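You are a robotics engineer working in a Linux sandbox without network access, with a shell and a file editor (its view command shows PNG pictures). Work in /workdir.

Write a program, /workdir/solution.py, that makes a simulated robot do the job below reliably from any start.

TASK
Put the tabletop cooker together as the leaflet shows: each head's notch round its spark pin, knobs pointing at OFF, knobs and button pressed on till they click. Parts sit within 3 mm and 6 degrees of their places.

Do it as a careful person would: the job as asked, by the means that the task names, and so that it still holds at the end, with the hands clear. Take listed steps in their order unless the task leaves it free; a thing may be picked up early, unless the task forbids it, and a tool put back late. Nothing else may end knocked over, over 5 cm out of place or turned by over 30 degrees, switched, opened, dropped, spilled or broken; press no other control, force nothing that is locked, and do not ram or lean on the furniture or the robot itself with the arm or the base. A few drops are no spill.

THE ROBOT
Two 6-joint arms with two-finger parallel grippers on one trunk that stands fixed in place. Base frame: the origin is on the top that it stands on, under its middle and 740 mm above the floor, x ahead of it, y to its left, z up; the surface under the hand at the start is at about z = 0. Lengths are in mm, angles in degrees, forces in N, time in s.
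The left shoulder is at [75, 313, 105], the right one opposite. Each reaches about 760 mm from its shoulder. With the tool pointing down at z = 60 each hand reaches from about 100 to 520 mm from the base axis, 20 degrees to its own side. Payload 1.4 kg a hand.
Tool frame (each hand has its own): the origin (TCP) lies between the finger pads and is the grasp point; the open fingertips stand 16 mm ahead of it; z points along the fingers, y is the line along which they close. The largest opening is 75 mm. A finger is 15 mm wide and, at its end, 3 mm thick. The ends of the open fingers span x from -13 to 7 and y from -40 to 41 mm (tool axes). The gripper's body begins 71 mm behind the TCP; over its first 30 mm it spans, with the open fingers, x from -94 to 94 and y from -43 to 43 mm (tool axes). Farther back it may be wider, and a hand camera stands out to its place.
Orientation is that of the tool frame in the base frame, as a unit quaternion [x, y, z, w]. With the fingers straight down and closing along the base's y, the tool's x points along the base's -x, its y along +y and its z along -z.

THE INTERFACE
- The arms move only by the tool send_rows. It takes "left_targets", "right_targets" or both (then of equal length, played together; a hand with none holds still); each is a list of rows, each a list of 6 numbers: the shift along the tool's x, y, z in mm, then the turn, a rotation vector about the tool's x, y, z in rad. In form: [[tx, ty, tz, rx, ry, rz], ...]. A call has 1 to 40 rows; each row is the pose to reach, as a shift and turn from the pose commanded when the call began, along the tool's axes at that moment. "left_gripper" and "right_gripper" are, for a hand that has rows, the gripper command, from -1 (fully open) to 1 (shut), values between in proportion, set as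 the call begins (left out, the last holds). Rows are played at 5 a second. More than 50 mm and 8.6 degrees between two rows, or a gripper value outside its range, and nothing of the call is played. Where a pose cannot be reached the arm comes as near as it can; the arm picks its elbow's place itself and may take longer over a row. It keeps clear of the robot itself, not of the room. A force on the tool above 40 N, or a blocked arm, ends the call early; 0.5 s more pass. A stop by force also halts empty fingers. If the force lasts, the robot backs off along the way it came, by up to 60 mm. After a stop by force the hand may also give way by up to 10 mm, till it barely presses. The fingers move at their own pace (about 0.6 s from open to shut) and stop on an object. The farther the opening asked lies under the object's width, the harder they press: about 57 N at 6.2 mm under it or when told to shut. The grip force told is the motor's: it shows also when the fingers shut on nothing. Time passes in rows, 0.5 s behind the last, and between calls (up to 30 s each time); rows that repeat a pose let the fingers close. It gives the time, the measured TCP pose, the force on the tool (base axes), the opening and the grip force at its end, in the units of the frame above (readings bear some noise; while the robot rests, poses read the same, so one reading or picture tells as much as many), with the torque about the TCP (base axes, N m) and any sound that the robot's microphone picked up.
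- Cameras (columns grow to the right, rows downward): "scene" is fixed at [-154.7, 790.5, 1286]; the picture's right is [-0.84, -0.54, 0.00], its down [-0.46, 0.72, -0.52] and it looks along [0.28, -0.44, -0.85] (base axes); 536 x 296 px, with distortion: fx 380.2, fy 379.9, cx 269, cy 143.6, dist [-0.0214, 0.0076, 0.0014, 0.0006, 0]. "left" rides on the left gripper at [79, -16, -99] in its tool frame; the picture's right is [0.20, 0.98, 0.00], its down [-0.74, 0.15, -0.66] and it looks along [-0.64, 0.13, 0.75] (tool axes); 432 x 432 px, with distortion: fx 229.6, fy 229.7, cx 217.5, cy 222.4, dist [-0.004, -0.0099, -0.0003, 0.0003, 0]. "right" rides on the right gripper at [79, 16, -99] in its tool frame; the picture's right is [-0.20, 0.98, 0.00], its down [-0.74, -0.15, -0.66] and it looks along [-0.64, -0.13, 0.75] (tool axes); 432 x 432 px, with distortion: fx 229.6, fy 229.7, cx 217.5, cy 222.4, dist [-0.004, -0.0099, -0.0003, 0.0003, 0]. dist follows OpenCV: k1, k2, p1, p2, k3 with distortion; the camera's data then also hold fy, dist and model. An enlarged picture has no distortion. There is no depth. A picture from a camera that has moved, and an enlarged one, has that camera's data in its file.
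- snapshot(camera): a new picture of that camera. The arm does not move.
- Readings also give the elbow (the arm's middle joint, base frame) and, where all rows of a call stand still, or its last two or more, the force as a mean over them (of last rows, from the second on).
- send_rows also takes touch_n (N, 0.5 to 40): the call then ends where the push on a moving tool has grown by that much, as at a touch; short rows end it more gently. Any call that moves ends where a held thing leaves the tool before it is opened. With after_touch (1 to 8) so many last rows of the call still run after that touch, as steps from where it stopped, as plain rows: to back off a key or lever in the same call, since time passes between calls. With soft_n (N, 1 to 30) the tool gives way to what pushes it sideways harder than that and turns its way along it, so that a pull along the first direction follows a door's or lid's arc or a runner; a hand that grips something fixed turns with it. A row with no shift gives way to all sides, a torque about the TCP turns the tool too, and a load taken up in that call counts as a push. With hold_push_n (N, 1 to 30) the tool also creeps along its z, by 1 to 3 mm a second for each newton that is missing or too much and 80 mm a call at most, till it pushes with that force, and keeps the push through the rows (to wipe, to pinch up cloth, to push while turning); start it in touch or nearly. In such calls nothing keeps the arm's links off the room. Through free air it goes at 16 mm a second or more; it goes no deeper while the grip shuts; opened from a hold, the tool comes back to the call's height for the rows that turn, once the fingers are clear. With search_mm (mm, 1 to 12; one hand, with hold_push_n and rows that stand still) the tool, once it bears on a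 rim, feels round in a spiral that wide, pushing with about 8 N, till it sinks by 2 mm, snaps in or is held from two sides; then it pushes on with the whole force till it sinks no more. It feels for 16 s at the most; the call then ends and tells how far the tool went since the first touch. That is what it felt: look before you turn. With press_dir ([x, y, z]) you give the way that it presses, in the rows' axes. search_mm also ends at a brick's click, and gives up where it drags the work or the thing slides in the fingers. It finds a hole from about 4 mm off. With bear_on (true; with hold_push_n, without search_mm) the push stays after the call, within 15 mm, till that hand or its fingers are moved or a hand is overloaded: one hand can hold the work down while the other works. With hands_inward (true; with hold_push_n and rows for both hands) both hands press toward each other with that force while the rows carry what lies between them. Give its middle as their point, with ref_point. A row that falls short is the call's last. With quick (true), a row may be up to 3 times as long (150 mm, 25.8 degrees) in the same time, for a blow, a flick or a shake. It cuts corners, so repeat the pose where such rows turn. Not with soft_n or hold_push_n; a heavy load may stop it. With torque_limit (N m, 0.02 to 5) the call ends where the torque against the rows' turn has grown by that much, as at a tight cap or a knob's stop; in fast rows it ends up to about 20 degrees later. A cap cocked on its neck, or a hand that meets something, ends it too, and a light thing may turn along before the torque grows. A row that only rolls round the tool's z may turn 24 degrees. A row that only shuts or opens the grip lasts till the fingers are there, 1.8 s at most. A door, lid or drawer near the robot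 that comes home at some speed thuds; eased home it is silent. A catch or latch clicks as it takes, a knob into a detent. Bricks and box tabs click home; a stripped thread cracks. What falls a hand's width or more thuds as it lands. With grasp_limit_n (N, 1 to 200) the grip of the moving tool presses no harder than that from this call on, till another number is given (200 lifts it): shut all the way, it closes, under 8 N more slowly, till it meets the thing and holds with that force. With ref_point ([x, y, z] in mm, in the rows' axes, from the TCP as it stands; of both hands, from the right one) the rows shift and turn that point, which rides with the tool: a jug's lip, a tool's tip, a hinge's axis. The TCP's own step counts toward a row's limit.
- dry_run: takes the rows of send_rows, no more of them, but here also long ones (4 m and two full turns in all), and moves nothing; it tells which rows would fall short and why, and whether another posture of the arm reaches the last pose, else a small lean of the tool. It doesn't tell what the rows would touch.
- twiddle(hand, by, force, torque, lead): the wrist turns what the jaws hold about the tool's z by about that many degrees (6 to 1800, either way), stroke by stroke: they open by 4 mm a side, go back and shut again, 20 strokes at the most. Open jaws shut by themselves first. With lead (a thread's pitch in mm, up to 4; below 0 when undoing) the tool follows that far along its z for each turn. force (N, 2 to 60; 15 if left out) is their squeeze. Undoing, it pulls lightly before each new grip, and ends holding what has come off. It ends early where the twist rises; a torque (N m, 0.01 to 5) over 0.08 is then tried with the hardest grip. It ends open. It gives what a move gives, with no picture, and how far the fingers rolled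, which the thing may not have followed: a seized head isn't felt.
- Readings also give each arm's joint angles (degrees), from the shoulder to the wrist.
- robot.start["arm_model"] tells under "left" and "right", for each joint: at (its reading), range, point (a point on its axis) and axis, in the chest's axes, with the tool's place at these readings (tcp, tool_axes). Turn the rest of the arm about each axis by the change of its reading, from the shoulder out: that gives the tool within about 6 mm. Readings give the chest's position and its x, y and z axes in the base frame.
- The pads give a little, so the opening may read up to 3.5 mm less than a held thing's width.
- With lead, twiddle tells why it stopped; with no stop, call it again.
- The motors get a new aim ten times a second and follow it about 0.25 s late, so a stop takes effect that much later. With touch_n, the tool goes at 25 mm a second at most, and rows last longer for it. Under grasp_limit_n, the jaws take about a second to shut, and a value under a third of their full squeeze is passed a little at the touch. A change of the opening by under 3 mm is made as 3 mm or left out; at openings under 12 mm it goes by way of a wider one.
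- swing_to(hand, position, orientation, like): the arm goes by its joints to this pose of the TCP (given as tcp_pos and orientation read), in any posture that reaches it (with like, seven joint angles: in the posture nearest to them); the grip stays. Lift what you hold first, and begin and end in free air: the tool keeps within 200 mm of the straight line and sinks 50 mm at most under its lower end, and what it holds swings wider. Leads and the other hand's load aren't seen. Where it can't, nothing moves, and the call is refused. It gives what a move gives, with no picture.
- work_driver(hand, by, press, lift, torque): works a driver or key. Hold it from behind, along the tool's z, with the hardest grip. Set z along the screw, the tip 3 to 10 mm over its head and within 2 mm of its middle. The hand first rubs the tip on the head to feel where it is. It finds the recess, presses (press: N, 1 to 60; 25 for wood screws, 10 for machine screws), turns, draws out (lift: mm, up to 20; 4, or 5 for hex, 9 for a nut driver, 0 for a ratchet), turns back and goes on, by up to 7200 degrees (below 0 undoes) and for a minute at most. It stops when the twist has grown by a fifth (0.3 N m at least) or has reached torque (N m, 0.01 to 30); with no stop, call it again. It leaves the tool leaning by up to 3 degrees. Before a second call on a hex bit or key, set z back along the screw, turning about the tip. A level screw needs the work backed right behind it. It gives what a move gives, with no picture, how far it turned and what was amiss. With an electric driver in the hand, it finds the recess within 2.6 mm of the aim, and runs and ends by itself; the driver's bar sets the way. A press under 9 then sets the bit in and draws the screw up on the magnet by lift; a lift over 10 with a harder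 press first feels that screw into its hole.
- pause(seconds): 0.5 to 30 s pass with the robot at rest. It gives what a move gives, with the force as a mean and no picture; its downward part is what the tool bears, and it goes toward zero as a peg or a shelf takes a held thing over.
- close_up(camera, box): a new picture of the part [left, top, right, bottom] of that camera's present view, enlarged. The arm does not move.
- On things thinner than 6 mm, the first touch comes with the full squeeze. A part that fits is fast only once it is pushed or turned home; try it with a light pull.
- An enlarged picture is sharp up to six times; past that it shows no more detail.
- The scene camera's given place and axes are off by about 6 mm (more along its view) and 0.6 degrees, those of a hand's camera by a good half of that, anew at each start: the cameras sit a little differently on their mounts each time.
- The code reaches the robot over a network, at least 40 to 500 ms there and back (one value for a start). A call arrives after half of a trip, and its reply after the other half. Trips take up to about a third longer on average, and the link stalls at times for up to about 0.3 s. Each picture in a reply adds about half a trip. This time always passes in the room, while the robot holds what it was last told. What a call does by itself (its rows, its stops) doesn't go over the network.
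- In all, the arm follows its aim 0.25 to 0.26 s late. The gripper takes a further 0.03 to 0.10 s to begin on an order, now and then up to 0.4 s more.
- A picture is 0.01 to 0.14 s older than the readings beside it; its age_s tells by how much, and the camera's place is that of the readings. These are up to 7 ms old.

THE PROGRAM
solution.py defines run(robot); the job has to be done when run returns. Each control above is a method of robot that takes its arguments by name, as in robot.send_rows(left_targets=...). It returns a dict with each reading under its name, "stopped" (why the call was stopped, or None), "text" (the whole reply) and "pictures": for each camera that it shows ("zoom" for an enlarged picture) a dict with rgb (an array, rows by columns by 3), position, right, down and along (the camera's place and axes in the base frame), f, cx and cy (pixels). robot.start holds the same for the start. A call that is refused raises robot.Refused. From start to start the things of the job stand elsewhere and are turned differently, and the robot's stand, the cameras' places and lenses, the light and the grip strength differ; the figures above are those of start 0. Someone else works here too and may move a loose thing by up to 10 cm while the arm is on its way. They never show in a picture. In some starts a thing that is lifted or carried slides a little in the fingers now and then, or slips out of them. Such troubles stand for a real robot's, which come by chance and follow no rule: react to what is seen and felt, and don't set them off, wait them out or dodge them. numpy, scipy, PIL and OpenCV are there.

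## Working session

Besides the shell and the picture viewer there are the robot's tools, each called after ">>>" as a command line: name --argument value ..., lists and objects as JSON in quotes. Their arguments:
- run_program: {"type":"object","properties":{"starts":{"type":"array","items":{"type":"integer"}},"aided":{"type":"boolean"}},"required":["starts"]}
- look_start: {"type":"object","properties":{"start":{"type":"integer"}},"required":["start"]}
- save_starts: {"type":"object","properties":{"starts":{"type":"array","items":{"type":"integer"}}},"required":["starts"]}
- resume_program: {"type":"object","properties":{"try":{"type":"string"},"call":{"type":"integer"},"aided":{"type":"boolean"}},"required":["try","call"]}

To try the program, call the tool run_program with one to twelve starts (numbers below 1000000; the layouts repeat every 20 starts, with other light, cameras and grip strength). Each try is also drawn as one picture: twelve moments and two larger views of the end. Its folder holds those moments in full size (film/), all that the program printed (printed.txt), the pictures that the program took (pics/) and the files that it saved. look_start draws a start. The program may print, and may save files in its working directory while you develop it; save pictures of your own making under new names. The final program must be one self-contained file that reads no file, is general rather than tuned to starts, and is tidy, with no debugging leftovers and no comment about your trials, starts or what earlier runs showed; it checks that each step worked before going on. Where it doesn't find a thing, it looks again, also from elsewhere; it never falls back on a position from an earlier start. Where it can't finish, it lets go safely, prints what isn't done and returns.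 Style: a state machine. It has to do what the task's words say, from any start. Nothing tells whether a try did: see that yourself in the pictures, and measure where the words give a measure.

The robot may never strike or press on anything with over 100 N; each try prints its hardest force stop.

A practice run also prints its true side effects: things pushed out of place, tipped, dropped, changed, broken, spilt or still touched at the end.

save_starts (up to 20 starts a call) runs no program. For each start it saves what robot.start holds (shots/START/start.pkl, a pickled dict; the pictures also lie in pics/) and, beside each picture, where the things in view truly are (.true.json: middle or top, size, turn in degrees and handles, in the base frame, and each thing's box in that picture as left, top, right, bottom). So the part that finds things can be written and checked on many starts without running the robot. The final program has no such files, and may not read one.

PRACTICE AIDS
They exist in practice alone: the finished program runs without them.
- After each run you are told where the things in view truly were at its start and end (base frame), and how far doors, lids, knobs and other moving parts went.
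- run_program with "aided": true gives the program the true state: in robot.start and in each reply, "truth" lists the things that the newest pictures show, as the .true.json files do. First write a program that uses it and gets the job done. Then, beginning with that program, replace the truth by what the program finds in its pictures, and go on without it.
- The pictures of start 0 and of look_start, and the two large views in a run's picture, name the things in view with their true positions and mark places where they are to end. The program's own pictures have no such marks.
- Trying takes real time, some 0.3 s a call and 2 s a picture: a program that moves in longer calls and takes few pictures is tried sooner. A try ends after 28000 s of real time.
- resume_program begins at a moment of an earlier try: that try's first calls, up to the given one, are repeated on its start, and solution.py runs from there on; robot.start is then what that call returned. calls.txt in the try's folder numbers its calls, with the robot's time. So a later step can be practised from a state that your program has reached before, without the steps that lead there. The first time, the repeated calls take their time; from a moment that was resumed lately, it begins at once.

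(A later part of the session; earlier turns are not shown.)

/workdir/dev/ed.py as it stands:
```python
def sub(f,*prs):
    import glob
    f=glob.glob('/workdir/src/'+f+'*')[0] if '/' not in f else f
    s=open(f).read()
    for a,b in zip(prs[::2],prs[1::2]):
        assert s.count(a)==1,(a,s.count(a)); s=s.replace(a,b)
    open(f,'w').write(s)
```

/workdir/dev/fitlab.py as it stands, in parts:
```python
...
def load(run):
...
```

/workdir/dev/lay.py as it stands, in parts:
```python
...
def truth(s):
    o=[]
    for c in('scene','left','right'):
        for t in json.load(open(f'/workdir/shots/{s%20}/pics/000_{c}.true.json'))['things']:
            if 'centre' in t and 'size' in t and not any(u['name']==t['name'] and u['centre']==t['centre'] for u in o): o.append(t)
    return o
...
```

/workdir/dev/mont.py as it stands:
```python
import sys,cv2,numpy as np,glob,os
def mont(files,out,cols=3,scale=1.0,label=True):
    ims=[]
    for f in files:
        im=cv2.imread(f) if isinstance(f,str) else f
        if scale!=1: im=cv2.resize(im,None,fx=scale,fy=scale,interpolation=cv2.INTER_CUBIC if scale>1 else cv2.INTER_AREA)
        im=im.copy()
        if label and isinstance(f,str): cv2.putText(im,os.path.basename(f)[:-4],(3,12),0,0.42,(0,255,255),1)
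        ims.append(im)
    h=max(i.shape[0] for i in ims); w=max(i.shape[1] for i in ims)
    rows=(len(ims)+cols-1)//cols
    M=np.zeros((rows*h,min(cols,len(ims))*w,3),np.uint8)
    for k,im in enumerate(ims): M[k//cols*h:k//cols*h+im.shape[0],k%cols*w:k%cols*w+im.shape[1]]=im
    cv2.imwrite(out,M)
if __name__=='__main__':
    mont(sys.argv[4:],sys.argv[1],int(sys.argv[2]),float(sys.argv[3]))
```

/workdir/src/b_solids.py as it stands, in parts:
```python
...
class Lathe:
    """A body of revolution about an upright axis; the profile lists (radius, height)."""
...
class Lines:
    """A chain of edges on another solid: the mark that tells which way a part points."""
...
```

```bash
cd /workdir && cat src/f_arm.py src/g_routes.py src/h_calib.py src/i_find.py
```

```text
# ---------------------------------------------------------------- the arms


class Setback(Exception):
    """A step did not work out."""


class Arm:
    """Kinematics. The joints, in degrees, are yaw, shoulder, elbow, wrist, sway and roll."""

    def __init__(self, model, chest):
        used = [0, 1, 3, 4, 5, 6]
        points, axes = np.array(model["point"])[used], unit(np.array(model["axis"])[used])
        crossing = points[4] + axes[4] * ((points[5] - points[4]) @ axes[4])
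        links = np.diff([*points[1:4], crossing], axis=0)
        self.base = np.r_[points[0, :2], points[1, 2]] + chest
        self.offset, self.lengths = norm(points[1, :2] - points[0, :2]), norm(links, axis=1)
        self.tip = np.array(model["tool_axes"]) @ (model["tcp"] - crossing)
        crank = np.degrees(np.arccos(unit(links[0]) @ unit(links[1]))) - model["at"][3]
        self.limits = np.array(model["range"])[used] + np.array([0, 0, crank, -crank, -90, 0])[:, None]
        self.limits[0], self.limits[2, 0] = (-110, 110), 12

    def tool_at(self, joints):
        m = pose(at=self.base) @ turn("z", joints[0]) @ shift(x=self.offset)
        for angle, length in zip(joints[1:4], self.lengths):
            m = m @ turn("y", angle) @ shift(z=length)
        return m @ turn("x", joints[4]) @ turn("z", joints[5]) @ pose(at=self.tip)

    def joints_for(self, tools):
        rot = tools[..., :3, :3]
        x, y, z = np.moveaxis(tools[..., :3, 3] - rot @ self.tip - self.base, -1, 0)
        yaw = np.arctan2(y, x)
        cos, sin = np.cos(yaw)[..., None], np.sin(yaw)[..., None]
        ahead, aside = cos * rot[..., 0, :] + sin * rot[..., 1, :], cos * rot[..., 1, :] - sin * rot[..., 0, :]
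        dip = np.arctan2(ahead[..., 2], rot[..., 2, 2]) % (2 * np.pi)
        upper, fore, last = self.lengths
        out, up = np.hypot(x, y) - self.offset - last * np.sin(dip), z - last * np.cos(dip)
        elbow = np.arccos(np.clip((out ** 2 + up ** 2 - upper ** 2 - fore ** 2) / (2 * upper * fore), -1, 1))
        shoulder = np.arctan2(out, up) - np.arctan2(fore * np.sin(elbow), upper + fore * np.cos(elbow))
        sway, roll = -np.arcsin(np.clip(aside[..., 2], -1, 1)), np.arctan2(aside[..., 0], aside[..., 1])
        return np.degrees(np.stack([yaw, shoulder, elbow, dip - shoulder - elbow, sway, roll], -1))

    def slack(self, joints):
        """How many degrees the joints keep from their limits."""
        return np.minimum(joints - self.limits[:, 0], self.limits[:, 1] - joints).min(-1)

    def bearing(self, point):
        return np.degrees(np.arctan2(point[1] - self.base[1], point[0] - self.base[0]))


def pointing(yaw, lean):
    """The tool pointing down with its camera looking toward yaw, the fingers leaning that way."""
    return turn("z", yaw) @ turn("y", 180 - lean)


class Hand:
    """An arm with its gripper and camera. bias, drift and mount correct what the motors read."""

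    def __init__(self, robot, side):
        self.robot, self.side = robot, side
        self.arm = Arm(robot.start["arm_model"][side], robot.start["chest position"])
        self.outward = np.sign(self.arm.base[1])
        self.bias, self.drift = np.zeros(6), np.eye(4)
        self.read(robot.start)
        self.lens = robot.start["pictures"][side]
        self.told_mount = self.mount = inv(self.tool) @ camera_of(self.lens)

    @property
    def tool(self):
        return self.tool_at(self.joints)

    def tool_at(self, joints):
        return self.drift @ self.arm.tool_at(joints + self.bias)

    def joints_for(self, tools):
        return self.arm.joints_for(inv(self.drift) @ np.asarray(tools)) - self.bias

    def correct(self, bias, offset):
        """Take on the joints' biases, and the offset that the tool has in the middle of its reach."""
        middle = np.array([0.0, 25, 60, 95, 0, 0])
        moved = between(self.arm.tool_at(middle), self.arm.tool_at(middle + bias))[:3]
        self.bias, self.drift = bias, pose(at=offset - moved)

    def slack(self, tools):
        return self.arm.slack(self.joints_for(tools)) - 2.0

    def read(self, reply):
        rot = Rotation.from_quat(reply[f"{self.side}_orientation"]).as_matrix()
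        self.joints = self.arm.joints_for(pose(rot, reply[f"{self.side}_tcp_pos"]))
        self.width = reply[f"{self.side}_gripper_width"]
        return reply

    def play(self, tools, pace=35.0, width=None, **options):
        """Move through the tool poses, by at most pace mm a row. Returns the last reply."""
        track = [self.joints]
        for goal in self.joints_for(tools):
            step = between(self.arm.tool_at(track[-1]), self.arm.tool_at(goal))
            count = 1 + int(max(norm(step[:3]) / pace, np.degrees(norm(step[3:])) / 7.0))
            track.extend(np.linspace(track[-1], goal, count + 1)[1:])
        for first in range(1, len(track), 40):
            origin = inv(self.arm.tool_at(track[first - 1]))
            rows = [between(np.eye(4), origin @ self.arm.tool_at(joints)).tolist() for joints in track[first:first + 40]]
            options[f"{self.side}_targets"] = rows
            if width is not None:
                options[f"{self.side}_gripper"] = float(np.clip(1 - 2 * width / OPEN, -1, 1))
            reply = self.read(self.robot.send_rows(**options))
            if reply["stopped"]:
                break
        return reply

    def move(self, tools, pace=35.0, **options):
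        """Move through free air."""
        stopped = self.play(tools, pace, **options)["stopped"]
        if stopped:
            raise Setback(f"the {self.side} arm stopped: {stopped}")

    def grip(self, width, force=200):
        return self.play([self.tool], width=width, grasp_limit_n=force)

    def look(self, point=None, radius=0.0):
        """A new picture: the whole view, or enlarged to the radius round a point."""
        if point is None:
            picture = self.robot.snapshot(camera=self.side)["pictures"][self.side]
        else:
            whole = View(self.lens, self.tool @ self.mount)
            ball = whole.project(point + radius * unit(np.array(list(itertools.product((-1, 0, 1), repeat=3)))))
            low, high = np.clip([ball.min(0), ball.max(0)], 0, whole.size)
            half = int(max((high - low).max(), whole.size[0] / 6) / 2)
            u, v = np.clip((low + high) / 2, half, whole.size - half).astype(int).tolist()
            reply = self.robot.close_up(camera=self.side, box=[u - half, v - half, u + half, v + half])
            picture = reply["pictures"]["zoom"]
        self.joints = self.arm.joints_for(camera_of(picture) @ inv(self.told_mount))
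        return self.view_of(picture)

    def view_of(self, picture):
        """The picture as the present calibration places it."""
        tool = self.tool_at(self.arm.joints_for(camera_of(picture) @ inv(self.told_mount)))
        own = [finger.corners for finger in fingers(round(self.width))] + [SLIDE_RAIL]
        return View(picture, tool @ self.mount, [apply(tool, corners) for corners in own])


def camera_of(picture):
    axes = np.c_[picture["right"], picture["down"], picture["along"]]
    return pose(Rotation.from_matrix(axes).as_matrix(), picture["position"])


# ---------------------------------------------------------------- getting about


def hand_shape(width):
    return np.vstack([skin(fingers(round(width))), PALM])


def rise(hand, tool, shape, level):
    """Poses from the tool's straight up till the shape is above the level, leaning where the wrist must."""
    track = [tool]
    while apply(track[-1], shape)[:, 2].min() < level:
        ahead, aside, _ = turn("z", hand.arm.bearing(track[-1][:3, 3]))[:3, :3].T
        options = [nudge(track[-1], np.r_[5 * UP - back * ahead, -np.radians(lean) * aside])
                   for lean, back in ((0, 0), (0.5, 0), (1, 0), (1.5, 0), (2, 0), (1, 6), (0, 14))]
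        fine = hand.slack(options) >= min(0.0, hand.slack(track[-1]))
        if not fine.any() or len(track) > 50:
            return None
        track.append(options[fine.argmax()])
    return track[:3:2] + track[5:-1:4] + track[-1:] if len(track) > 1 else track


def route(hand, goal, terrain, shape):
    """Poses that take the hand up, across at the lowest safe height, and down to the goal."""
    for level in range(20, 220, 8):
        up, down = rise(hand, hand.tool, shape, level), rise(hand, goal, shape, level)
        if up is None or down is None:
            break
        across = [hand.tool_at(joints) for joints in np.linspace(*hand.joints_for([up[-1], down[-1]]), 30)]
        if terrain.room(across, shape, 14).min() > 12:
            return up[1:] + down[::-1]
    raise Setback(f"no clear way for the {hand.side} hand")


def vantage(hand, terrain, point, radius, swing=0.0, lean=0.0):
    """A tool pose with a free view of the point, as near to the wished swing and lean as can be."""
    choices = np.array(list(itertools.product(range(-60, 61, 15), range(-10, 36, 5), (1, 1.2, 1.5, 1.9), (-0.45, -0.25))))
    tools = []
    for aside, ahead, far, row in choices:
        tool = pointing(hand.arm.bearing(point) + aside, ahead)
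        sight = unit(np.array([0, row, 1])) * far * max(200.0, 3.1 * radius)
        tools.append(shift(*point - apply(tool @ hand.mount, sight)) @ tool)
    cost = abs(choices - [swing, lean, 1, -0.45]) @ [1 / 15, 1 / 8, 4, 8]
    cost[(hand.slack(tools) < 0) | (terrain.room(tools, hand_shape(OPEN), 14) < 15)] = np.inf
    return tools[cost.argmin()] if np.isfinite(cost.min()) else None


def lookout(hand, bearing, reach, height, lean):
    """A tool pose given from the arm's foot; the bearing counts toward the arm's own side."""
    return shift(*hand.arm.base[:2]) @ turn("z", bearing * hand.outward) @ shift(reach, 0, height) @ pointing(0, lean)


# ---------------------------------------------------------------- calibration


def calibrate_mount(hand, pictures):
    """Find the camera's place on the hand from the outline of the open fingers."""
    views = [View(picture, hand.told_mount) for picture in pictures]
    sight = unit(hand.told_mount[:3, 3] - [0, 0, 10])
    found = fits_near(views, fingers(round(hand.width, 1), 2.0), [shift(*sight * depth) for depth in (-6, 0, 6)],
                      12, spread(6, 0.3))[0]
    dbg('mount', hand.side, ps(between(np.eye(4), found.pose)), found.support, found.count)  #DBG
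    hand.mount = inv(found.pose) @ hand.told_mount
    return found.support


def calibrate_joints(hands, sightings, cooker):
    """Set the joints' biases so that all sightings agree on one level cooker, and return its pose.

    A sighting is (hand, joint readings, the cooker's pose in the camera's frame, its covariance).
    """
    weights = [np.linalg.cholesky(np.linalg.inv(4 * doubt + np.diag(spread(0.8, 0.2) ** 2))).T for *_, doubt in sightings]

    def adopt(x):
        for hand, errors in zip(hands, x[4:].reshape(-1, 9)):
            hand.correct(errors[:6], errors[6:])
        return nudge(cooker, np.r_[x[:3], 0, 0, np.radians(x[3])])

    def misses(x):
        place = adopt(x)
        seen = [hand.tool_at(joints) @ hand.mount @ where for hand, joints, where, _ in sightings]
        return np.concatenate([weight @ between(place, where) for weight, where in zip(weights, seen)]
                              + [x[2:3] * 3, (x[4:].reshape(-1, 9) / [0.6, 0.8, 0.6, 3, 3, 3, 3, 3.5, 2.5]).ravel()])

    rough = least_squares(misses, np.zeros(4 + 9 * len(hands)), loss="soft_l1").x
    best = least_squares(misses, rough, loss="cauchy", f_scale=3.0).x
    dbg('joints', best[4:], pp(adopt(best)), 'miss', norm(misses(best)[:6 * len(sightings)].reshape(-1, 6), axis=1).max())  #DBG
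    return adopt(best)


# ---------------------------------------------------------------- finding things on the table


def cells_under(where, half_x, half_y):
    return (abs(apply(inv(where), GRID)[..., :2]) < [half_x, half_y]).all(2)


class Overview:
    """Several views blended into one picture of the table and the cooker's top from above."""

    def __init__(self, views, cooker):
        self.cooker, self.on_cooker = cooker, cells_under(cooker, 120, 160)
        self.level = np.where(self.on_cooker, TOP + 9, BOARD + 8)
        total, weights = 1e-9, 1e-9
        for view in views:
            colours, shown = from_above(view, self.level[..., None])
            eye = apply(inv(cooker), view.camera[:3, 3])
            rays = apply(inv(cooker), GRID[shown] + np.outer(self.level[shown], UP)) - eye
            shown[shown] = first_hit(CASING, eye, unit(rays)) > norm(rays, axis=1)
            weight = shown * unit(GRID - view.camera[:3, 3])[..., 2] ** 16
            total, weights = total + colours * weight[..., None], weights + weight[..., None]
        self.shown, self.colours = weights[..., 0] > 1e-7, np.log(total / weights).astype(np.float32)
        self.colours[~self.shown] = np.median(self.colours[self.shown], axis=0)
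        red, green, blue = np.moveaxis(self.colours, 2, 0)
        self.light, self.warm = self.colours.max(2), red - blue
        self.red, self.yellow = red - green - np.maximum(green - blue, 0), green - blue - 1.5 * (red - green)
        wood = np.median(self.warm[self.shown & ~self.on_cooker & (GRID[..., 0] < cooker[0, 3] - 150)])
        self.pale = np.where(self.shown & ~self.on_cooker, self.warm < wood - 0.42, 0.3)

    def pale_sheet(self, depth, width, yaw):
        """How well a pale rectangle fits round each cell, given as the middle of its near edge."""
        x, y = np.tensordot(turn("z", -yaw)[:2, :2], patch(np.hypot(depth, width / 2) + 20), 1)
        beyond = np.maximum(abs(x - depth / 2) - depth / 2, abs(y) - width / 2)
        return self.contrast(self.pale, abs(beyond + 8) < 8, abs(beyond - 8) < 8)

    def leaflet(self):
        """The pose of the middle of the leaflet's foot, behind the cooker."""
        score = np.where(cells_under(self.cooker @ shift(230), 115, 150), self.pale_sheet(100, 420, 0), -1)
        return shift(*GRID[peaks(score, 0, -2, 1)[0]])

    def ground(self):
        """The heights of the bare table and of the drying boards on it."""
        yaws, heights = range(-10, 11, 2), np.zeros(CELLS)
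        scores = np.array([self.pale_sheet(320, 250, yaw) for yaw in yaws])
        for cell in peaks(scores.max(0), 300, 0.4, 2):
            heights[cells_under(shift(*GRID[cell]) @ turn("z", yaws[scores.argmax(0)[cell]]) @ shift(163), 161, 126)] = BOARD
        return heights

    def contrast(self, feature, inside, *outsides):
        return mean_over(feature, inside) - np.max([mean_over(feature, mask) for mask in outsides], axis=0)

    def blob(self, feature, inside, clear):
        """How far the feature stands out in the mask from each quarter of a ring round it."""
        (x, y), ring = patch(clear + 6), disc(clear + 6, clear)
        around = np.sort([mean_over(feature, ring * (a > abs(b))) for a, b in ((x, y), (-x, y), (y, x), (-y, x))], 0)
        return mean_over(feature, inside) - around[2:].mean(0)

    def circle(self, radius):
        """How well edges run round each cell at the radius, up to 1."""
        gx, gy = (cv2.Sobel(self.colours, -1, *order) / 8 for order in ((0, 1), (1, 0)))
        edges = ((gx + 1j * gy) ** 2).sum(2)
        edges /= abs(edges) + 0.003
        (x, y), ring = patch(radius + 2.5), disc(radius + 2.5, radius - 2.5)
        kernel = ring * np.exp(2j * np.arctan2(y, x)) / ring.sum()
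        return sum(cv2.filter2D(part(edges).copy(), -1, part(kernel).copy()) for part in (np.real, np.imag))

    def frames(self, yaws):
        scores = []
        for yaw in yaws:
            x, y = np.tensordot(turn("z", -yaw)[:2, :2], patch(100), 1)
            bars = [self.contrast(-self.light, *((abs(a - at) < 4) & (abs(b) < 48) for at in (58, 44, 72)))
                    for a, b in ((x, y), (-x, y), (y, x), (-y, x))]
            scores.append(np.sort(bars, 0)[:2].mean(0))
        return np.array(scores)

    def guesses(self, kind):
        """Poses at which a part of this kind may lie, the likeliest first."""
        yaws = np.zeros(CELLS)
        if kind is DRIP_RING:
            score = np.minimum(self.circle(53), self.circle(32))
        elif kind is HEAD:
            score = np.minimum(self.circle(28), self.blob(-self.light, disc(9), 16)) - np.maximum(
                self.contrast(self.yellow, disc(23, 17), disc(35, 29)), 0)
        elif kind is FLAME_RING:
            score = self.contrast(self.yellow, disc(23, 17), disc(10), disc(35, 29))
        elif kind is LID:
            score = self.blob(-self.light - 0.3 * np.maximum(self.warm, 0), disc(22, 12), 30)
            score = np.minimum(score, self.circle(26) + 0.2 * score)
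        elif kind is SUPPORT:
            scores = self.frames(range(0, 90, 6))
            score, yaws = scores.max(0), 6 * scores.argmax(0)
        elif kind is KNOB:
            score = self.blob(-self.light, disc(15), 24) / 2
        else:
            score = self.blob(self.red, disc(9), 20) / 2
        seen = mean_over(self.shown, disc(30)) > 0.85
        self.score = score  #DBG
        return [shift(*GRID[cell][:2], self.level[cell] - 9) @ turn("z", yaws[cell])
                for cell in peaks(np.where(seen, score, 0), 36, 0.12, 12)]


def mark_shown(view, kind, where, others=()):
    """How clearly the notch or pointer of a part at this pose shows."""
    return Outline(view, kind.solids[-1:], where, others).agreement() if kind.period == 360 else 0.0


def poses_of(view, kind, guess, others):
    """The ways in which a loose part may lie near the guess, the best first."""
    tilts = [np.eye(4)] + [turn("z", way) @ turn("y", 24) @ turn("z", -way)
                           for way in range(0, 360, 60) if kind.radius < 40]
    yaws = {KNOB: range(0, 360, 20), SUPPORT: (-6, -3, 0, 3, 6)}.get(kind, [0])
    middle = shift(z=kind.height / 2)
    guesses = [guess @ middle @ tilt @ turn("z", yaw) @ inv(middle) @ shift(z=-4) for tilt in tilts for yaw in yaws]
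    fits = fits_near([view], kind.solids, guesses, 16, spread(10, 8), others)[:4]
    for found in fits:
        yaws = {HEAD: range(0, 360, 3), KNOB: (0, 180)}.get(kind, [0])
        where = max((found.pose @ turn("z", yaw) for yaw in yaws), key=lambda m: mark_shown(view, kind, m))
        yield fit([view], kind.solids, where, spread(5, 5), others, blur=(1.5, 0.8, 0.4))
```

```bash
cd /workdir && cat dev/t2.py dev/rec.py dev/mk.sh dev/lab.py dev/ed.py dev/data.py dev/ex1.py dev/lay.py
```

```text
FEET = [Lathe([(48, 0), (48, 150), (0, 150)])]
def run(robot):
    H=[Hand(robot,s) for s in('left','right')]
    ck=None
    for h in H:
        h.move([lookout(h,0,240,220,15)])
    for h in H:
        for b in(-35,-55,-15):
            if ck is None:
                h.move([lookout(h,b,240,220,15)]); v=h.look()
                for g in cooker_guesses(v):
                    f=fit([v],FITTINGS,g,spread(12,3),blur=(4,2.5,1.2,.6)); dbg('find',b,pp(f.pose),f.support,f.count)
                    if f.support>.45: ck=shift(*f.pose[:2,3],TOP)@turn('z',yaw_of(f.pose)); break
    ground=np.full(CELLS,60.)
    bodies=lambda:[(CASING+FITTINGS,ck),(LEAFLET,ck)]+[(FEET,shift(*h.arm.base[:2])) for h in H]
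    T=Terrain(bodies(),ground); S=[]
    def go(h,G): h.move(route(h,G,T,hand_shape(75))+[G])
    for h in H:
        P=[]; o=h.outward; seen=ck
        for (x,y),swing,lean in(((20,50),0,10),((20,50),45,15),((20,50),-45,15),((-40,60),0,0),((-20,0),0,30)):
            pt=apply(ck,[x,y*o,0]); G=vantage(h,T,pt,65,swing,lean)
            if G is None: dbg('no vantage'); continue
            go(h,G); v=h.look(); P.append(v.picture)
            f=best_fit([v],FITTINGS,[seen@turn('z',a) for a in(-5,0,5)],35,spread(12,3),blur=(4,2.5,1.2,.6))
            z=h.look(apply(f.pose,[0,60*o,0]),90); g=fit([z,v],FITTINGS,f.pose,spread(3,1),blur=(1,.4))
            dbg(h.side,pp(f.pose),f.support,f.count,pp(g.pose),g.support,g.count)
            if f.support>.45: S.append((h,h.joints,inv(z.camera)@g.pose,g.doubt)); seen=f.pose
            if lean==0: P.insert(0,h.look(h.tool[:3,3],45).picture)
        calibrate_mount(h,P)
        go(h,lookout(h,0,240,220,15))
    ck=calibrate_joints(H,S,ck)
    note('calib',ck=ck,H={h.side:(h.bias,h.mount) for h in H})
    tr=[t for t in robot.start['truth'] if 'size' in t and max(t['size'])<130]
    T=Terrain(bodies()+[([Lathe([(t['size'][0]*.6,0),(t['size'][0]*.6,t['foot_top_z'][1]),(0,t['foot_top_z'][1])])],shift(*t['centre'][:2])) for t in tr],np.full(CELLS,10.))
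    for h in H:
        for a in((-50,170,160,0),(-5,170,160,0),(40,170,160,0),(40,240,220,15),(5,240,220,15),(-30,240,220,15),(-20,370,205,20),(15,370,205,20)):
            G=lookout(h,*a)
            if G[1,3]<-420: continue
            go(h,G); h.look(); note('survey',n=REC.n,a=a)
        for t in tr:
            c=np.array(t['centre'])
            if (c[1]-ck[1,3])*h.outward<0: continue
            R=t['size'][0]*(.72 if t['name']=='pan support' else .55)
            for sw in(0,45 if t['yaw']>-90 else -45)[:1+(t['name'] in('cooker knob','burner lid','drip ring'))]:
                G=vantage(h,T,c,R,sw)
                if G is None: dbg('no vantage',t); continue
                go(h,G); h.look(); h.look(c,R+14); note('part',n=REC.n,t=t,now=REC.last.get('truth'))
        go(h,lookout(h,0,240,220,15))


import pickle, time, traceback
np.set_printoptions(precision=1, suppress=True, linewidth=200)
LOG = []
class Rec:
    def __init__(s, r):
        s.r = r; s.start = r.start; s.Refused = r.Refused; s.f = open('log.pkl', 'wb'); s.n = 0; s.t = 0
        pickle.dump(('start', {}, r.start), s.f); globals()['REC'] = s
    def __getattr__(s, name):
        def call(**k):
            r = getattr(s.r, name)(**k); s.n += 1; s.t = r.get('time_s', s.t); s.last = r
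            pickle.dump((name, k, r), s.f); s.f.flush()
            return r
        return call
_dbg = None
def dbg(*a):
    global _dbg
    if _dbg is None: _dbg = open('dbg.txt', 'w')
    print(f'[{REC.n} {REC.t:.0f}s]', *[round(float(x), 2) if isinstance(x, (float, np.floating)) else x for x in a], file=_dbg, flush=True)
def note(tag, **k): pickle.dump(('note', tag, k), REC.f)
def pp(m): return f'({m[0,3]:.1f} {m[1,3]:.1f} {m[2,3]:.1f} y{yaw_of(m):.1f} t{tilt_of(m):.1f})'
def ps(s): return np.r_[s[:3], np.degrees(s[3:])]
_run = run
def run(robot):
    t = time.process_time()
    try: _run(Rec(robot))
    finally: dbg('cpu', time.process_time() - t); REC.f.close()
#!/bin/bash
# mk.sh [extra]  : development build;  mk.sh final : the clean program
cd /workdir
if [ "$1" = final ]; then cat src/*.py | grep -v '#DBG' > solution.py; else cat src/*.py $1 dev/rec.py > solution.py; fi
python3 -m py_compile solution.py && rm -rf __pycache__
import pickle,sys,glob,time,os
sys.path.insert(0,'/workdir/dev')
from mont import mont
from lay import truth
exec(compile(''.join(open(f).read() for f in sorted(glob.glob('/workdir/src/*.py'))),'/workdir/solution.py','exec'))
np.set_printoptions(precision=2,suppress=True,linewidth=200)
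def dbg(*a): print(*[round(float(x), 2) if isinstance(x, (float, np.floating)) else x for x in a])
def note(*a,**k): pass
def pp(m): return f'({m[0,3]:.1f} {m[1,3]:.1f} {m[2,3]:.1f} y{yaw_of(m):.1f} t{tilt_of(m):.1f})'
def ps(s): return np.r_[s[:3], np.degrees(s[3:])]
def rundir(run): return sorted(glob.glob(f'/workdir/runs/{run}' if '_' in str(run) else f'/workdir/runs/*_start{run}'))[-1]
def log(run):
    L=[]
    with open(rundir(run)+'/log.pkl','rb') as f:
        while 1:
            try: L.append(pickle.load(f))
            except (EOFError,pickle.UnpicklingError): return L
def calls(run): return [l for l in log(run) if l[0]!='note']
def pics(run): return [(i,k['camera'],list(r['pictures'].values())[0]) for i,(n,k,r) in enumerate(calls(run)) if n in('snapshot','close_up')]
def img(rgb,txt='',sc=1,gam=.75):
    im=cv2.resize((255*(rgb[...,::-1]/255.)**gam).astype('u1'),None,fx=sc,fy=sc,interpolation=cv2.INTER_CUBIC if sc>=1 else cv2.INTER_AREA); cv2.putText(im,str(txt),(3,14),0,.5,(0,255,255)); return im
def draw(view,solids,where,txt='',sc=1,others=(),im=None,gam=.75):
    if im is None: im=img(view.rgb,txt,sc,gam)
    o=Outline(view,solids,where,others)
    for (u,v),d in zip((o.uv+.5)*sc-.5,o.dark): cv2.circle(im,(int(u*16),int(v*16)),12,(0,255,0) if d else (0,0,255),-1,cv2.LINE_AA,4)
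    return im
def out(ims,cols=4,sc=1): mont(ims,'/workdir/dev/m.png',cols,sc)
def sub(f,*prs):
    import glob
    f=glob.glob('/workdir/src/'+f+'*')[0] if '/' not in f else f
    s=open(f).read()
    for a,b in zip(prs[::2],prs[1::2]):
        assert s.count(a)==1,(a,s.count(a)); s=s.replace(a,b)
    open(f,'w').write(s)
from cal1 import *
def build(s):
    D=pickle.load(open('sight.pkl','rb')); H,ck,L=hands(s)
    S=[(H[c],q,M,d) for n in H for c,q,M,d in [x for x in D[s] if x[0]==n][:6]]
    ck=calibrate_joints(list(H.values()),S,ck); print('   true',pp(ckof(s)))
    C=calls(f'00[78]_start{s}'); g=lambda n:(C[n][1]['camera'],list(C[n][2]['pictures'].values())[0])
    return dict(cal={n:(h.bias,h.drift,h.mount) for n,h in H.items()},ck=ck,start=L[0][2],survey=[g(l[2]['n']) for l in L if l[1]=='survey'],parts=[(l[2]['t'],g(l[2]['n']-1),g(l[2]['n'])) for l in L if l[1]=='part'])
def get(s):
    d=pickle.load(open(f'/workdir/dev/d{s}.pkl','rb'))
    class R: start=d['start']
    H={n:Hand(R,n) for n in('left','right')}
    for n,h in H.items(): h.bias,h.drift,h.mount=d['cal'][n]
    v=lambda x:H[x[0]].view_of(x[1])
    return H,d['ck'],[v(x) for x in d['survey']],[(t,v(a),v(b)) for t,a,b in d['parts']]
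if __name__=='__main__':
    np.set_printoptions(precision=1)
    for s in ST: pickle.dump(build(s),open(f'd{s}.pkl','wb'))
from det import *
def one(s):
    H,ck,V,P=get(s); R=[]; rng=np.random.default_rng(s)
    for j,(t,v,z) in enumerate(P):
        k=K[t['name']]; g=shift(*t['centre'][:2]+rng.normal(size=2)*3,10)@turn('z',t['yaw']+90+rng.normal()*3 if k is SUPPORT else 0)
        if len(sys.argv)>1 and t['name'] not in sys.argv[1:]: continue
        t0=time.time(); F=list(poses_of(z,k,g,[(CASING,ck)])); f=max(F,key=lambda f:f.support); c=apply(f.pose,[0,0,k.height/2])
        R.append((t['name'],s,j,np.r_[c-t['centre'],tilt_of(f.pose)-t['tilt'],wrap(yaw_of(f.pose)-t['yaw']-90,k.period) if k.period else 0,f.support,mark_shown(z,k,f.pose),time.time()-t0,t['tilt']],f.pose,draw(z,k.solids,f.pose,f"{s}.{j} {f.support:.2f} t{tilt_of(f.pose):.0f}/{t['tilt']}",.7)))
    return R
if __name__=='__main__':
    R=sum(Pool(2).map(one,ST),[]); bad=[]; pickle.dump([r[:5] for r in R],open('ex1.pkl','wb'))
    for n in K:
        A=np.array([r[3] for r in R if r[0]==n])
        if not len(A): continue
        m=np.median(A,0); print(n,len(A),m,np.median(abs(A-m),0)*1.5,A[:,5].min())
        for r in R:
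            if r[0]==n and (abs(r[3]-m)[:6]>[8,9,6,4,6,.2]).any(): print('   ',r[1:4]); bad.append(r[5])
    out(bad[:24],6)
import json,numpy as np,cv2,pickle
from mont import mont
def truth(s):
    o=[]
    for c in('scene','left','right'):
        for t in json.load(open(f'/workdir/shots/{s%20}/pics/000_{c}.true.json'))['things']:
            if 'centre' in t and 'size' in t and not any(u['name']==t['name'] and u['centre']==t['centre'] for u in o): o.append(t)
    return o
if __name__=='__main__':
  ims=[]
  col={'drip ring':(150,150,150),'burner head':(255,120,0),'flame ring':(0,190,220),'burner lid':(0,0,0),'pan support':(0,0,0),'cooker knob':(180,0,180),'spark button':(0,0,255)}
  for s in range(20):
    im=np.full((290,470,3),255,'u1'); k=.36
    P=lambda p:(int(270-p[1]*k),int(280-p[0]*k))
    for sg in(1,-1):
        for r in(5,480): cv2.circle(im,P((60,300*sg)),int(r*k),(0,200,0),1)
    T=truth(s)
    for t in T:
        c=np.array(t['centre'][:2]); a=np.radians(t['yaw']); R=np.array([[np.cos(a),-np.sin(a)],[np.sin(a),np.cos(a)]]); cc=col.get(t['name'],(200,170,120))
        if t['name'] in col and t['name']!='pan support':
            cv2.circle(im,P(c),int(t['size'][0]/2*k),cc,2)
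            if t['name'] in('burner head','cooker knob'): cv2.line(im,P(c),P(c+R@[0,45]),cc,2)
        else: cv2.polylines(im,[np.array([P(c+R@(np.array(q)*t['size'][:2])/2) for q in((1,1),(1,-1),(-1,-1),(-1,1))])],True,cc)
        if t['tilt']>2: cv2.putText(im,str(t['tilt']),P(c),0,.4,(0,0,255))
    cv2.putText(im,f"{s} n={sum(t['name'] in col for t in T)}",(3,14),0,.5,(0,0,0)); ims.append(im)
  mont(ims,'m.png',4)
```

View /workdir/start0/pics/000_scene.png

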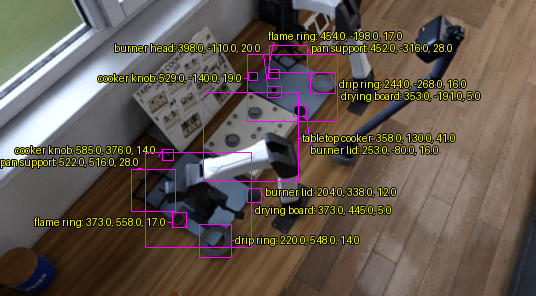

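```bash
cd /workdir/dev && export OMP_NUM_THREADS=1 OPENBLAS_NUM_THREADS=1 && python3 -c "
from lay import *
for t in truth(0): print({k:v for k,v in t.items() if k not in('box',)})
import json
d=json.load(open('/workdir/shots/0/pics/000_scene.true.json')); print(d.keys()); print([t for t in d['things'] if 'size' not in t or 'centre' not in t]); print({k:v for k,v in d.items() if k!='things'})
import collections
S=collections.defaultdict(set)
for s in range(20):
    for t in truth(s): S[t['name']].add(tuple(t['size']))
print(dict(S))
"; cat det.py; python3 lay.py
```

```text
{'name': 'tabletop cooker', 'centre': [358.0, 130.0, 41.0], 'size': [320.0, 256.0, 81.0], 'yaw': -90.0, 'tilt': 0, 'foot_top_z': [0.0, 81.0]}
{'name': 'drip ring', 'centre': [220.0, 548.0, 14.0], 'size': [106.0, 106.0, 11.0], 'yaw': -171.0, 'tilt': 9, 'foot_top_z': [-3.0, 31.0]}
{'name': 'burner head', 'centre': [413.0, 362.0, 20.0], 'size': [56.0, 56.0, 20.0], 'yaw': -115.0, 'tilt': 0, 'foot_top_z': [10.0, 30.0]}
{'name': 'flame ring', 'centre': [373.0, 558.0, 17.0], 'size': [45.0, 45.0, 14.0], 'yaw': 47.0, 'tilt': 0, 'foot_top_z': [10.0, 24.0]}
{'name': 'burner lid', 'centre': [204.0, 338.0, 12.0], 'size': [52.0, 52.0, 12.0], 'yaw': -6.0, 'tilt': 26, 'foot_top_z': [-5.0, 30.0]}
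{'name': 'pan support', 'centre': [522.0, 516.0, 28.0], 'size': [124.0, 124.0, 46.0], 'yaw': -85.0, 'tilt': 5, 'foot_top_z': [0.0, 56.0]}
{'name': 'drip ring', 'centre': [244.0, -268.0, 16.0], 'size': [106.0, 106.0, 11.0], 'yaw': -27.0, 'tilt': 0, 'foot_top_z': [10.0, 21.0]}
{'name': 'burner head', 'centre': [398.0, -110.0, 20.0], 'size': [56.0, 56.0, 20.0], 'yaw': -68.0, 'tilt': 0, 'foot_top_z': [10.0, 30.0]}
{'name': 'flame ring', 'centre': [454.0, -198.0, 17.0], 'size': [45.0, 45.0, 14.0], 'yaw': 33.0, 'tilt': 0, 'foot_top_z': [10.0, 24.0]}
{'name': 'burner lid', 'centre': [253.0, -80.0, 16.0], 'size': [52.0, 52.0, 12.0], 'yaw': -80.0, 'tilt': 0, 'foot_top_z': [10.0, 22.0]}
{'name': 'pan support', 'centre': [452.0, -316.0, 28.0], 'size': [124.0, 124.0, 46.0], 'yaw': -104.0, 'tilt': 4, 'foot_top_z': [0.0, 56.0]}
{'name': 'cooker knob', 'centre': [585.0, 376.0, 14.0], 'size': [33.0, 36.0, 27.0], 'yaw': 85.0, 'tilt': 0, 'foot_top_z': [0.0, 27.0]}
{'name': 'cooker knob', 'centre': [529.0, -140.0, 19.0], 'size': [33.0, 36.0, 27.0], 'yaw': -98.0, 'tilt': 23, 'foot_top_z': [-1.0, 39.0]}
{'name': 'spark button', 'centre': [365.0, 488.0, 19.0], 'size': [20.0, 20.0, 18.0], 'yaw': 72.0, 'tilt': 0, 'foot_top_z': [10.0, 28.0]}
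{'name': 'drying board', 'centre': [353.0, -191.0, 5.0], 'size': [250.0, 320.0, 10.0], 'yaw': -93.0, 'tilt': 0, 'foot_top_z': [0.0, 10.0]}
{'name': 'drying board', 'centre': [373.0, 445.0, 5.0], 'size': [250.0, 320.0, 10.0], 'yaw': -90.0, 'tilt': 0, 'foot_top_z': [0.0, 10.0]}
dict_keys(['time_s', 'things'])
[]
{'time_s': 0.0}
{'tabletop cooker': {(320.0, 256.0, 81.0)}, 'drip ring': {(106.0, 106.0, 11.0)}, 'burner head': {(56.0, 56.0, 20.0)}, 'flame ring': {(45.0, 45.0, 14.0)}, 'burner lid': {(52.0, 52.0, 12.0)}, 'pan support': {(124.0, 124.0, 46.0)}, 'cooker knob': {(33.0, 36.0, 27.0)}, 'spark button': {(20.0, 20.0, 18.0)}, 'drying board': {(250.0, 320.0, 10.0)}, 'cooker leaflet': {(420.0, 193.0, 265.0)}}
from data import *
from multiprocessing import Pool
K={'drip ring':DRIP_RING,'burner head':HEAD,'flame ring':FLAME_RING,'burner lid':LID,'pan support':SUPPORT,'cooker knob':KNOB,'spark button':BUTTON}
EXTRA={10:[('burner lid',227,-159)],31:[('drip ring',224,523),('flame ring',209,-228)],13:[('flame ring',275,-97)]}
def one(s):
    H,ck,V,P=get(s); t0=time.time(); o=Overview(V,ck); lf=o.leaflet(); txt=f'{s} {lf[:2,3]} '
    T=[(t['name'],*t['centre'][:2]) for t in truth(s) if t['name'] in K]+EXTRA.get(s,[])
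    im=img(np.clip(np.exp(o.colours),0,255).astype('u1')); g=o.ground()>0; im[cv2.morphologyEx(g.astype('u1'),cv2.MORPH_GRADIENT,np.ones((2,2)))>0]=(0,255,0)
    for n,k in K.items():
        txt+=' | '
        for g in o.guesses(k)[:7]:
            if g[0,3]>lf[0,3] and abs(g[1,3]-lf[1,3])<230: continue
            t=min(T,key=lambda t:norm(g[:2,3]-t[1:])); d=norm(g[:2,3]-t[1:])
            txt+='%d%s '%(100*o.score[cell_of(g[:3,3])],('*%d'%d if t[0]==n else t[0].split()[-1][0]) if d<20 else '?')
    return txt+' %.1fs'%(time.time()-t0),im[::-1,::-1][40:360].copy()
if __name__=='__main__':
    R=Pool(2).map(one,ST); print('\n'.join(r[0] for r in R)); out([r[1] for r in R[2:8]],3,.9)
```

View /workdir/dev/m.png

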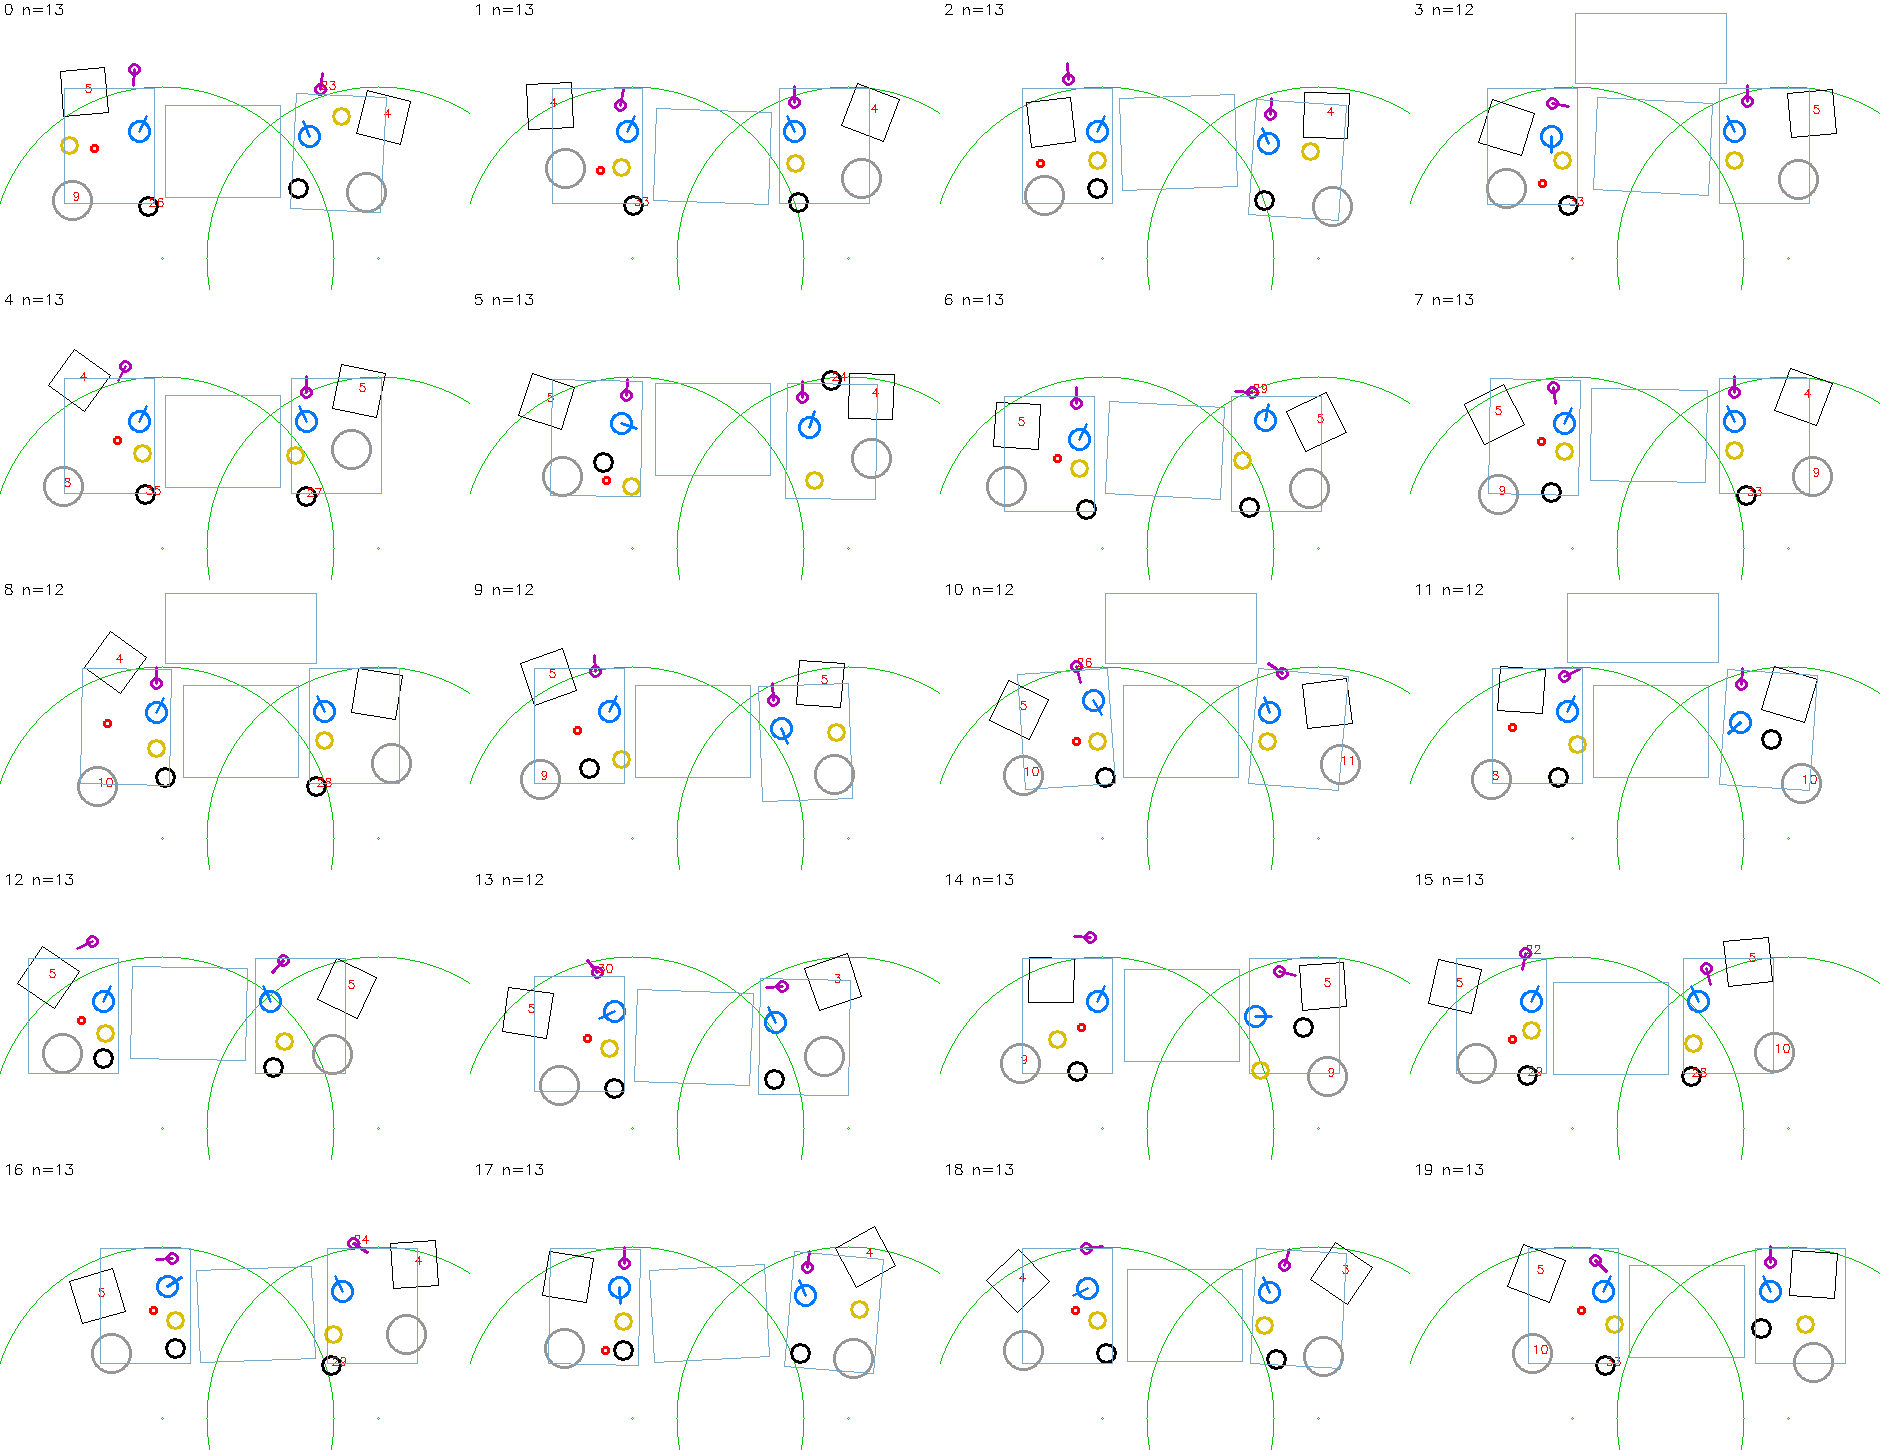

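```bash
cd /workdir/dev && export OMP_NUM_THREADS=1 OPENBLAS_NUM_THREADS=1 && python3 - <<'E'
from ed import sub
sub('c_','''Lathe([(53, 0), (53, 11), (51.5, 11), (51.5, 2.5), (33, 2.5), (32, 1.5), (32, 0)], count=72)''',
'''Lathe([(54, 0), (54, 11), (52.4, 11), (52, 3), (32.4, 3), (31, 3), (31, 0)], count=72, plain=(3, 4, 6))''',
'''Lathe([(28, 0), (28, 13), (27, 14), (16.4, 14), (16.4, 19), (15.4, 20), (11.45, 20), (11.45, 0)],
          plain=(7,), notch=(20, 5.55)),
    Lines([(26.4, 5.55, 14), (21.3, 5.55, 14), (21.3, -5.55, 14), (26.4, -5.55, 14)])])''',
'''Lathe([(28.8, 0), (28.8, 13.3), (27.8, 14.3), (16.85, 14.3), (16.85, 19.5), (15.85, 20.5), (11.8, 20.5), (11.8, 0)],
          plain=(7,), notch=(20, 5.7)),
    Lines([(27.1, 5.7, 14.3), (21.9, 5.7, 14.3), (21.9, -5.7, 14.3), (27.1, -5.7, 14.3)])])''',
'''[(22.5, 0.5), (22.5, 13.5), (22, 14), (17.75, 14), (16.95, 13.2), (16.95, 0.8)]''',
'''[(23.1, 0.4), (23.1, 13.7), (22.6, 14.2), (18.25, 14.2), (17.4, 13.4), (17.4, 0.7)]''')
E
time python3 ex1.py 'drip ring' 'burner head' 'flame ring' 2>&1 | tail -20
```

```text
drip ring 42 [-1.05  0.06 -0.21  0.7   0.    0.89  0.    0.1   0.  ] [1.18 3.25 1.59 1.3  0.   0.06 0.   0.   0.  ] 0.5537689924240112
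    (0, 1, array([ 0.78,  0.1 , -5.8 , -1.11,  0.  ,  0.58,  0.  ,  0.1 ,  9.  ]))
    (0, 10, array([-1.07, -1.68, -7.16,  3.59,  0.  ,  0.55,  0.  ,  0.1 ,  0.  ]))
    (0, 11, array([1.13, 0.4 , 1.47, 3.71, 0.  , 0.6 , 0.  , 0.11, 0.  ]))
    (24, 11, array([-0.19, -3.95, -6.5 ,  1.32,  0.  ,  0.88,  0.  ,  0.09,  0.  ]))
burner head 22 [ 0.23  0.16 -1.09  0.72  0.11  0.88  0.99  1.07  0.  ] [1.01 1.86 1.44 0.32 0.25 0.03 0.   0.04 0.  ] 0.7974575757980347
flame ring 21 [ 0.31  0.8  -0.92  0.58  0.    0.81  0.    0.69  0.  ] [0.86 2.8  0.89 0.28 0.   0.04 0.   0.03 0.  ] 0.712566077709198
real	0m25.824s
user	0m46.364s
sys	0m0.378s
```

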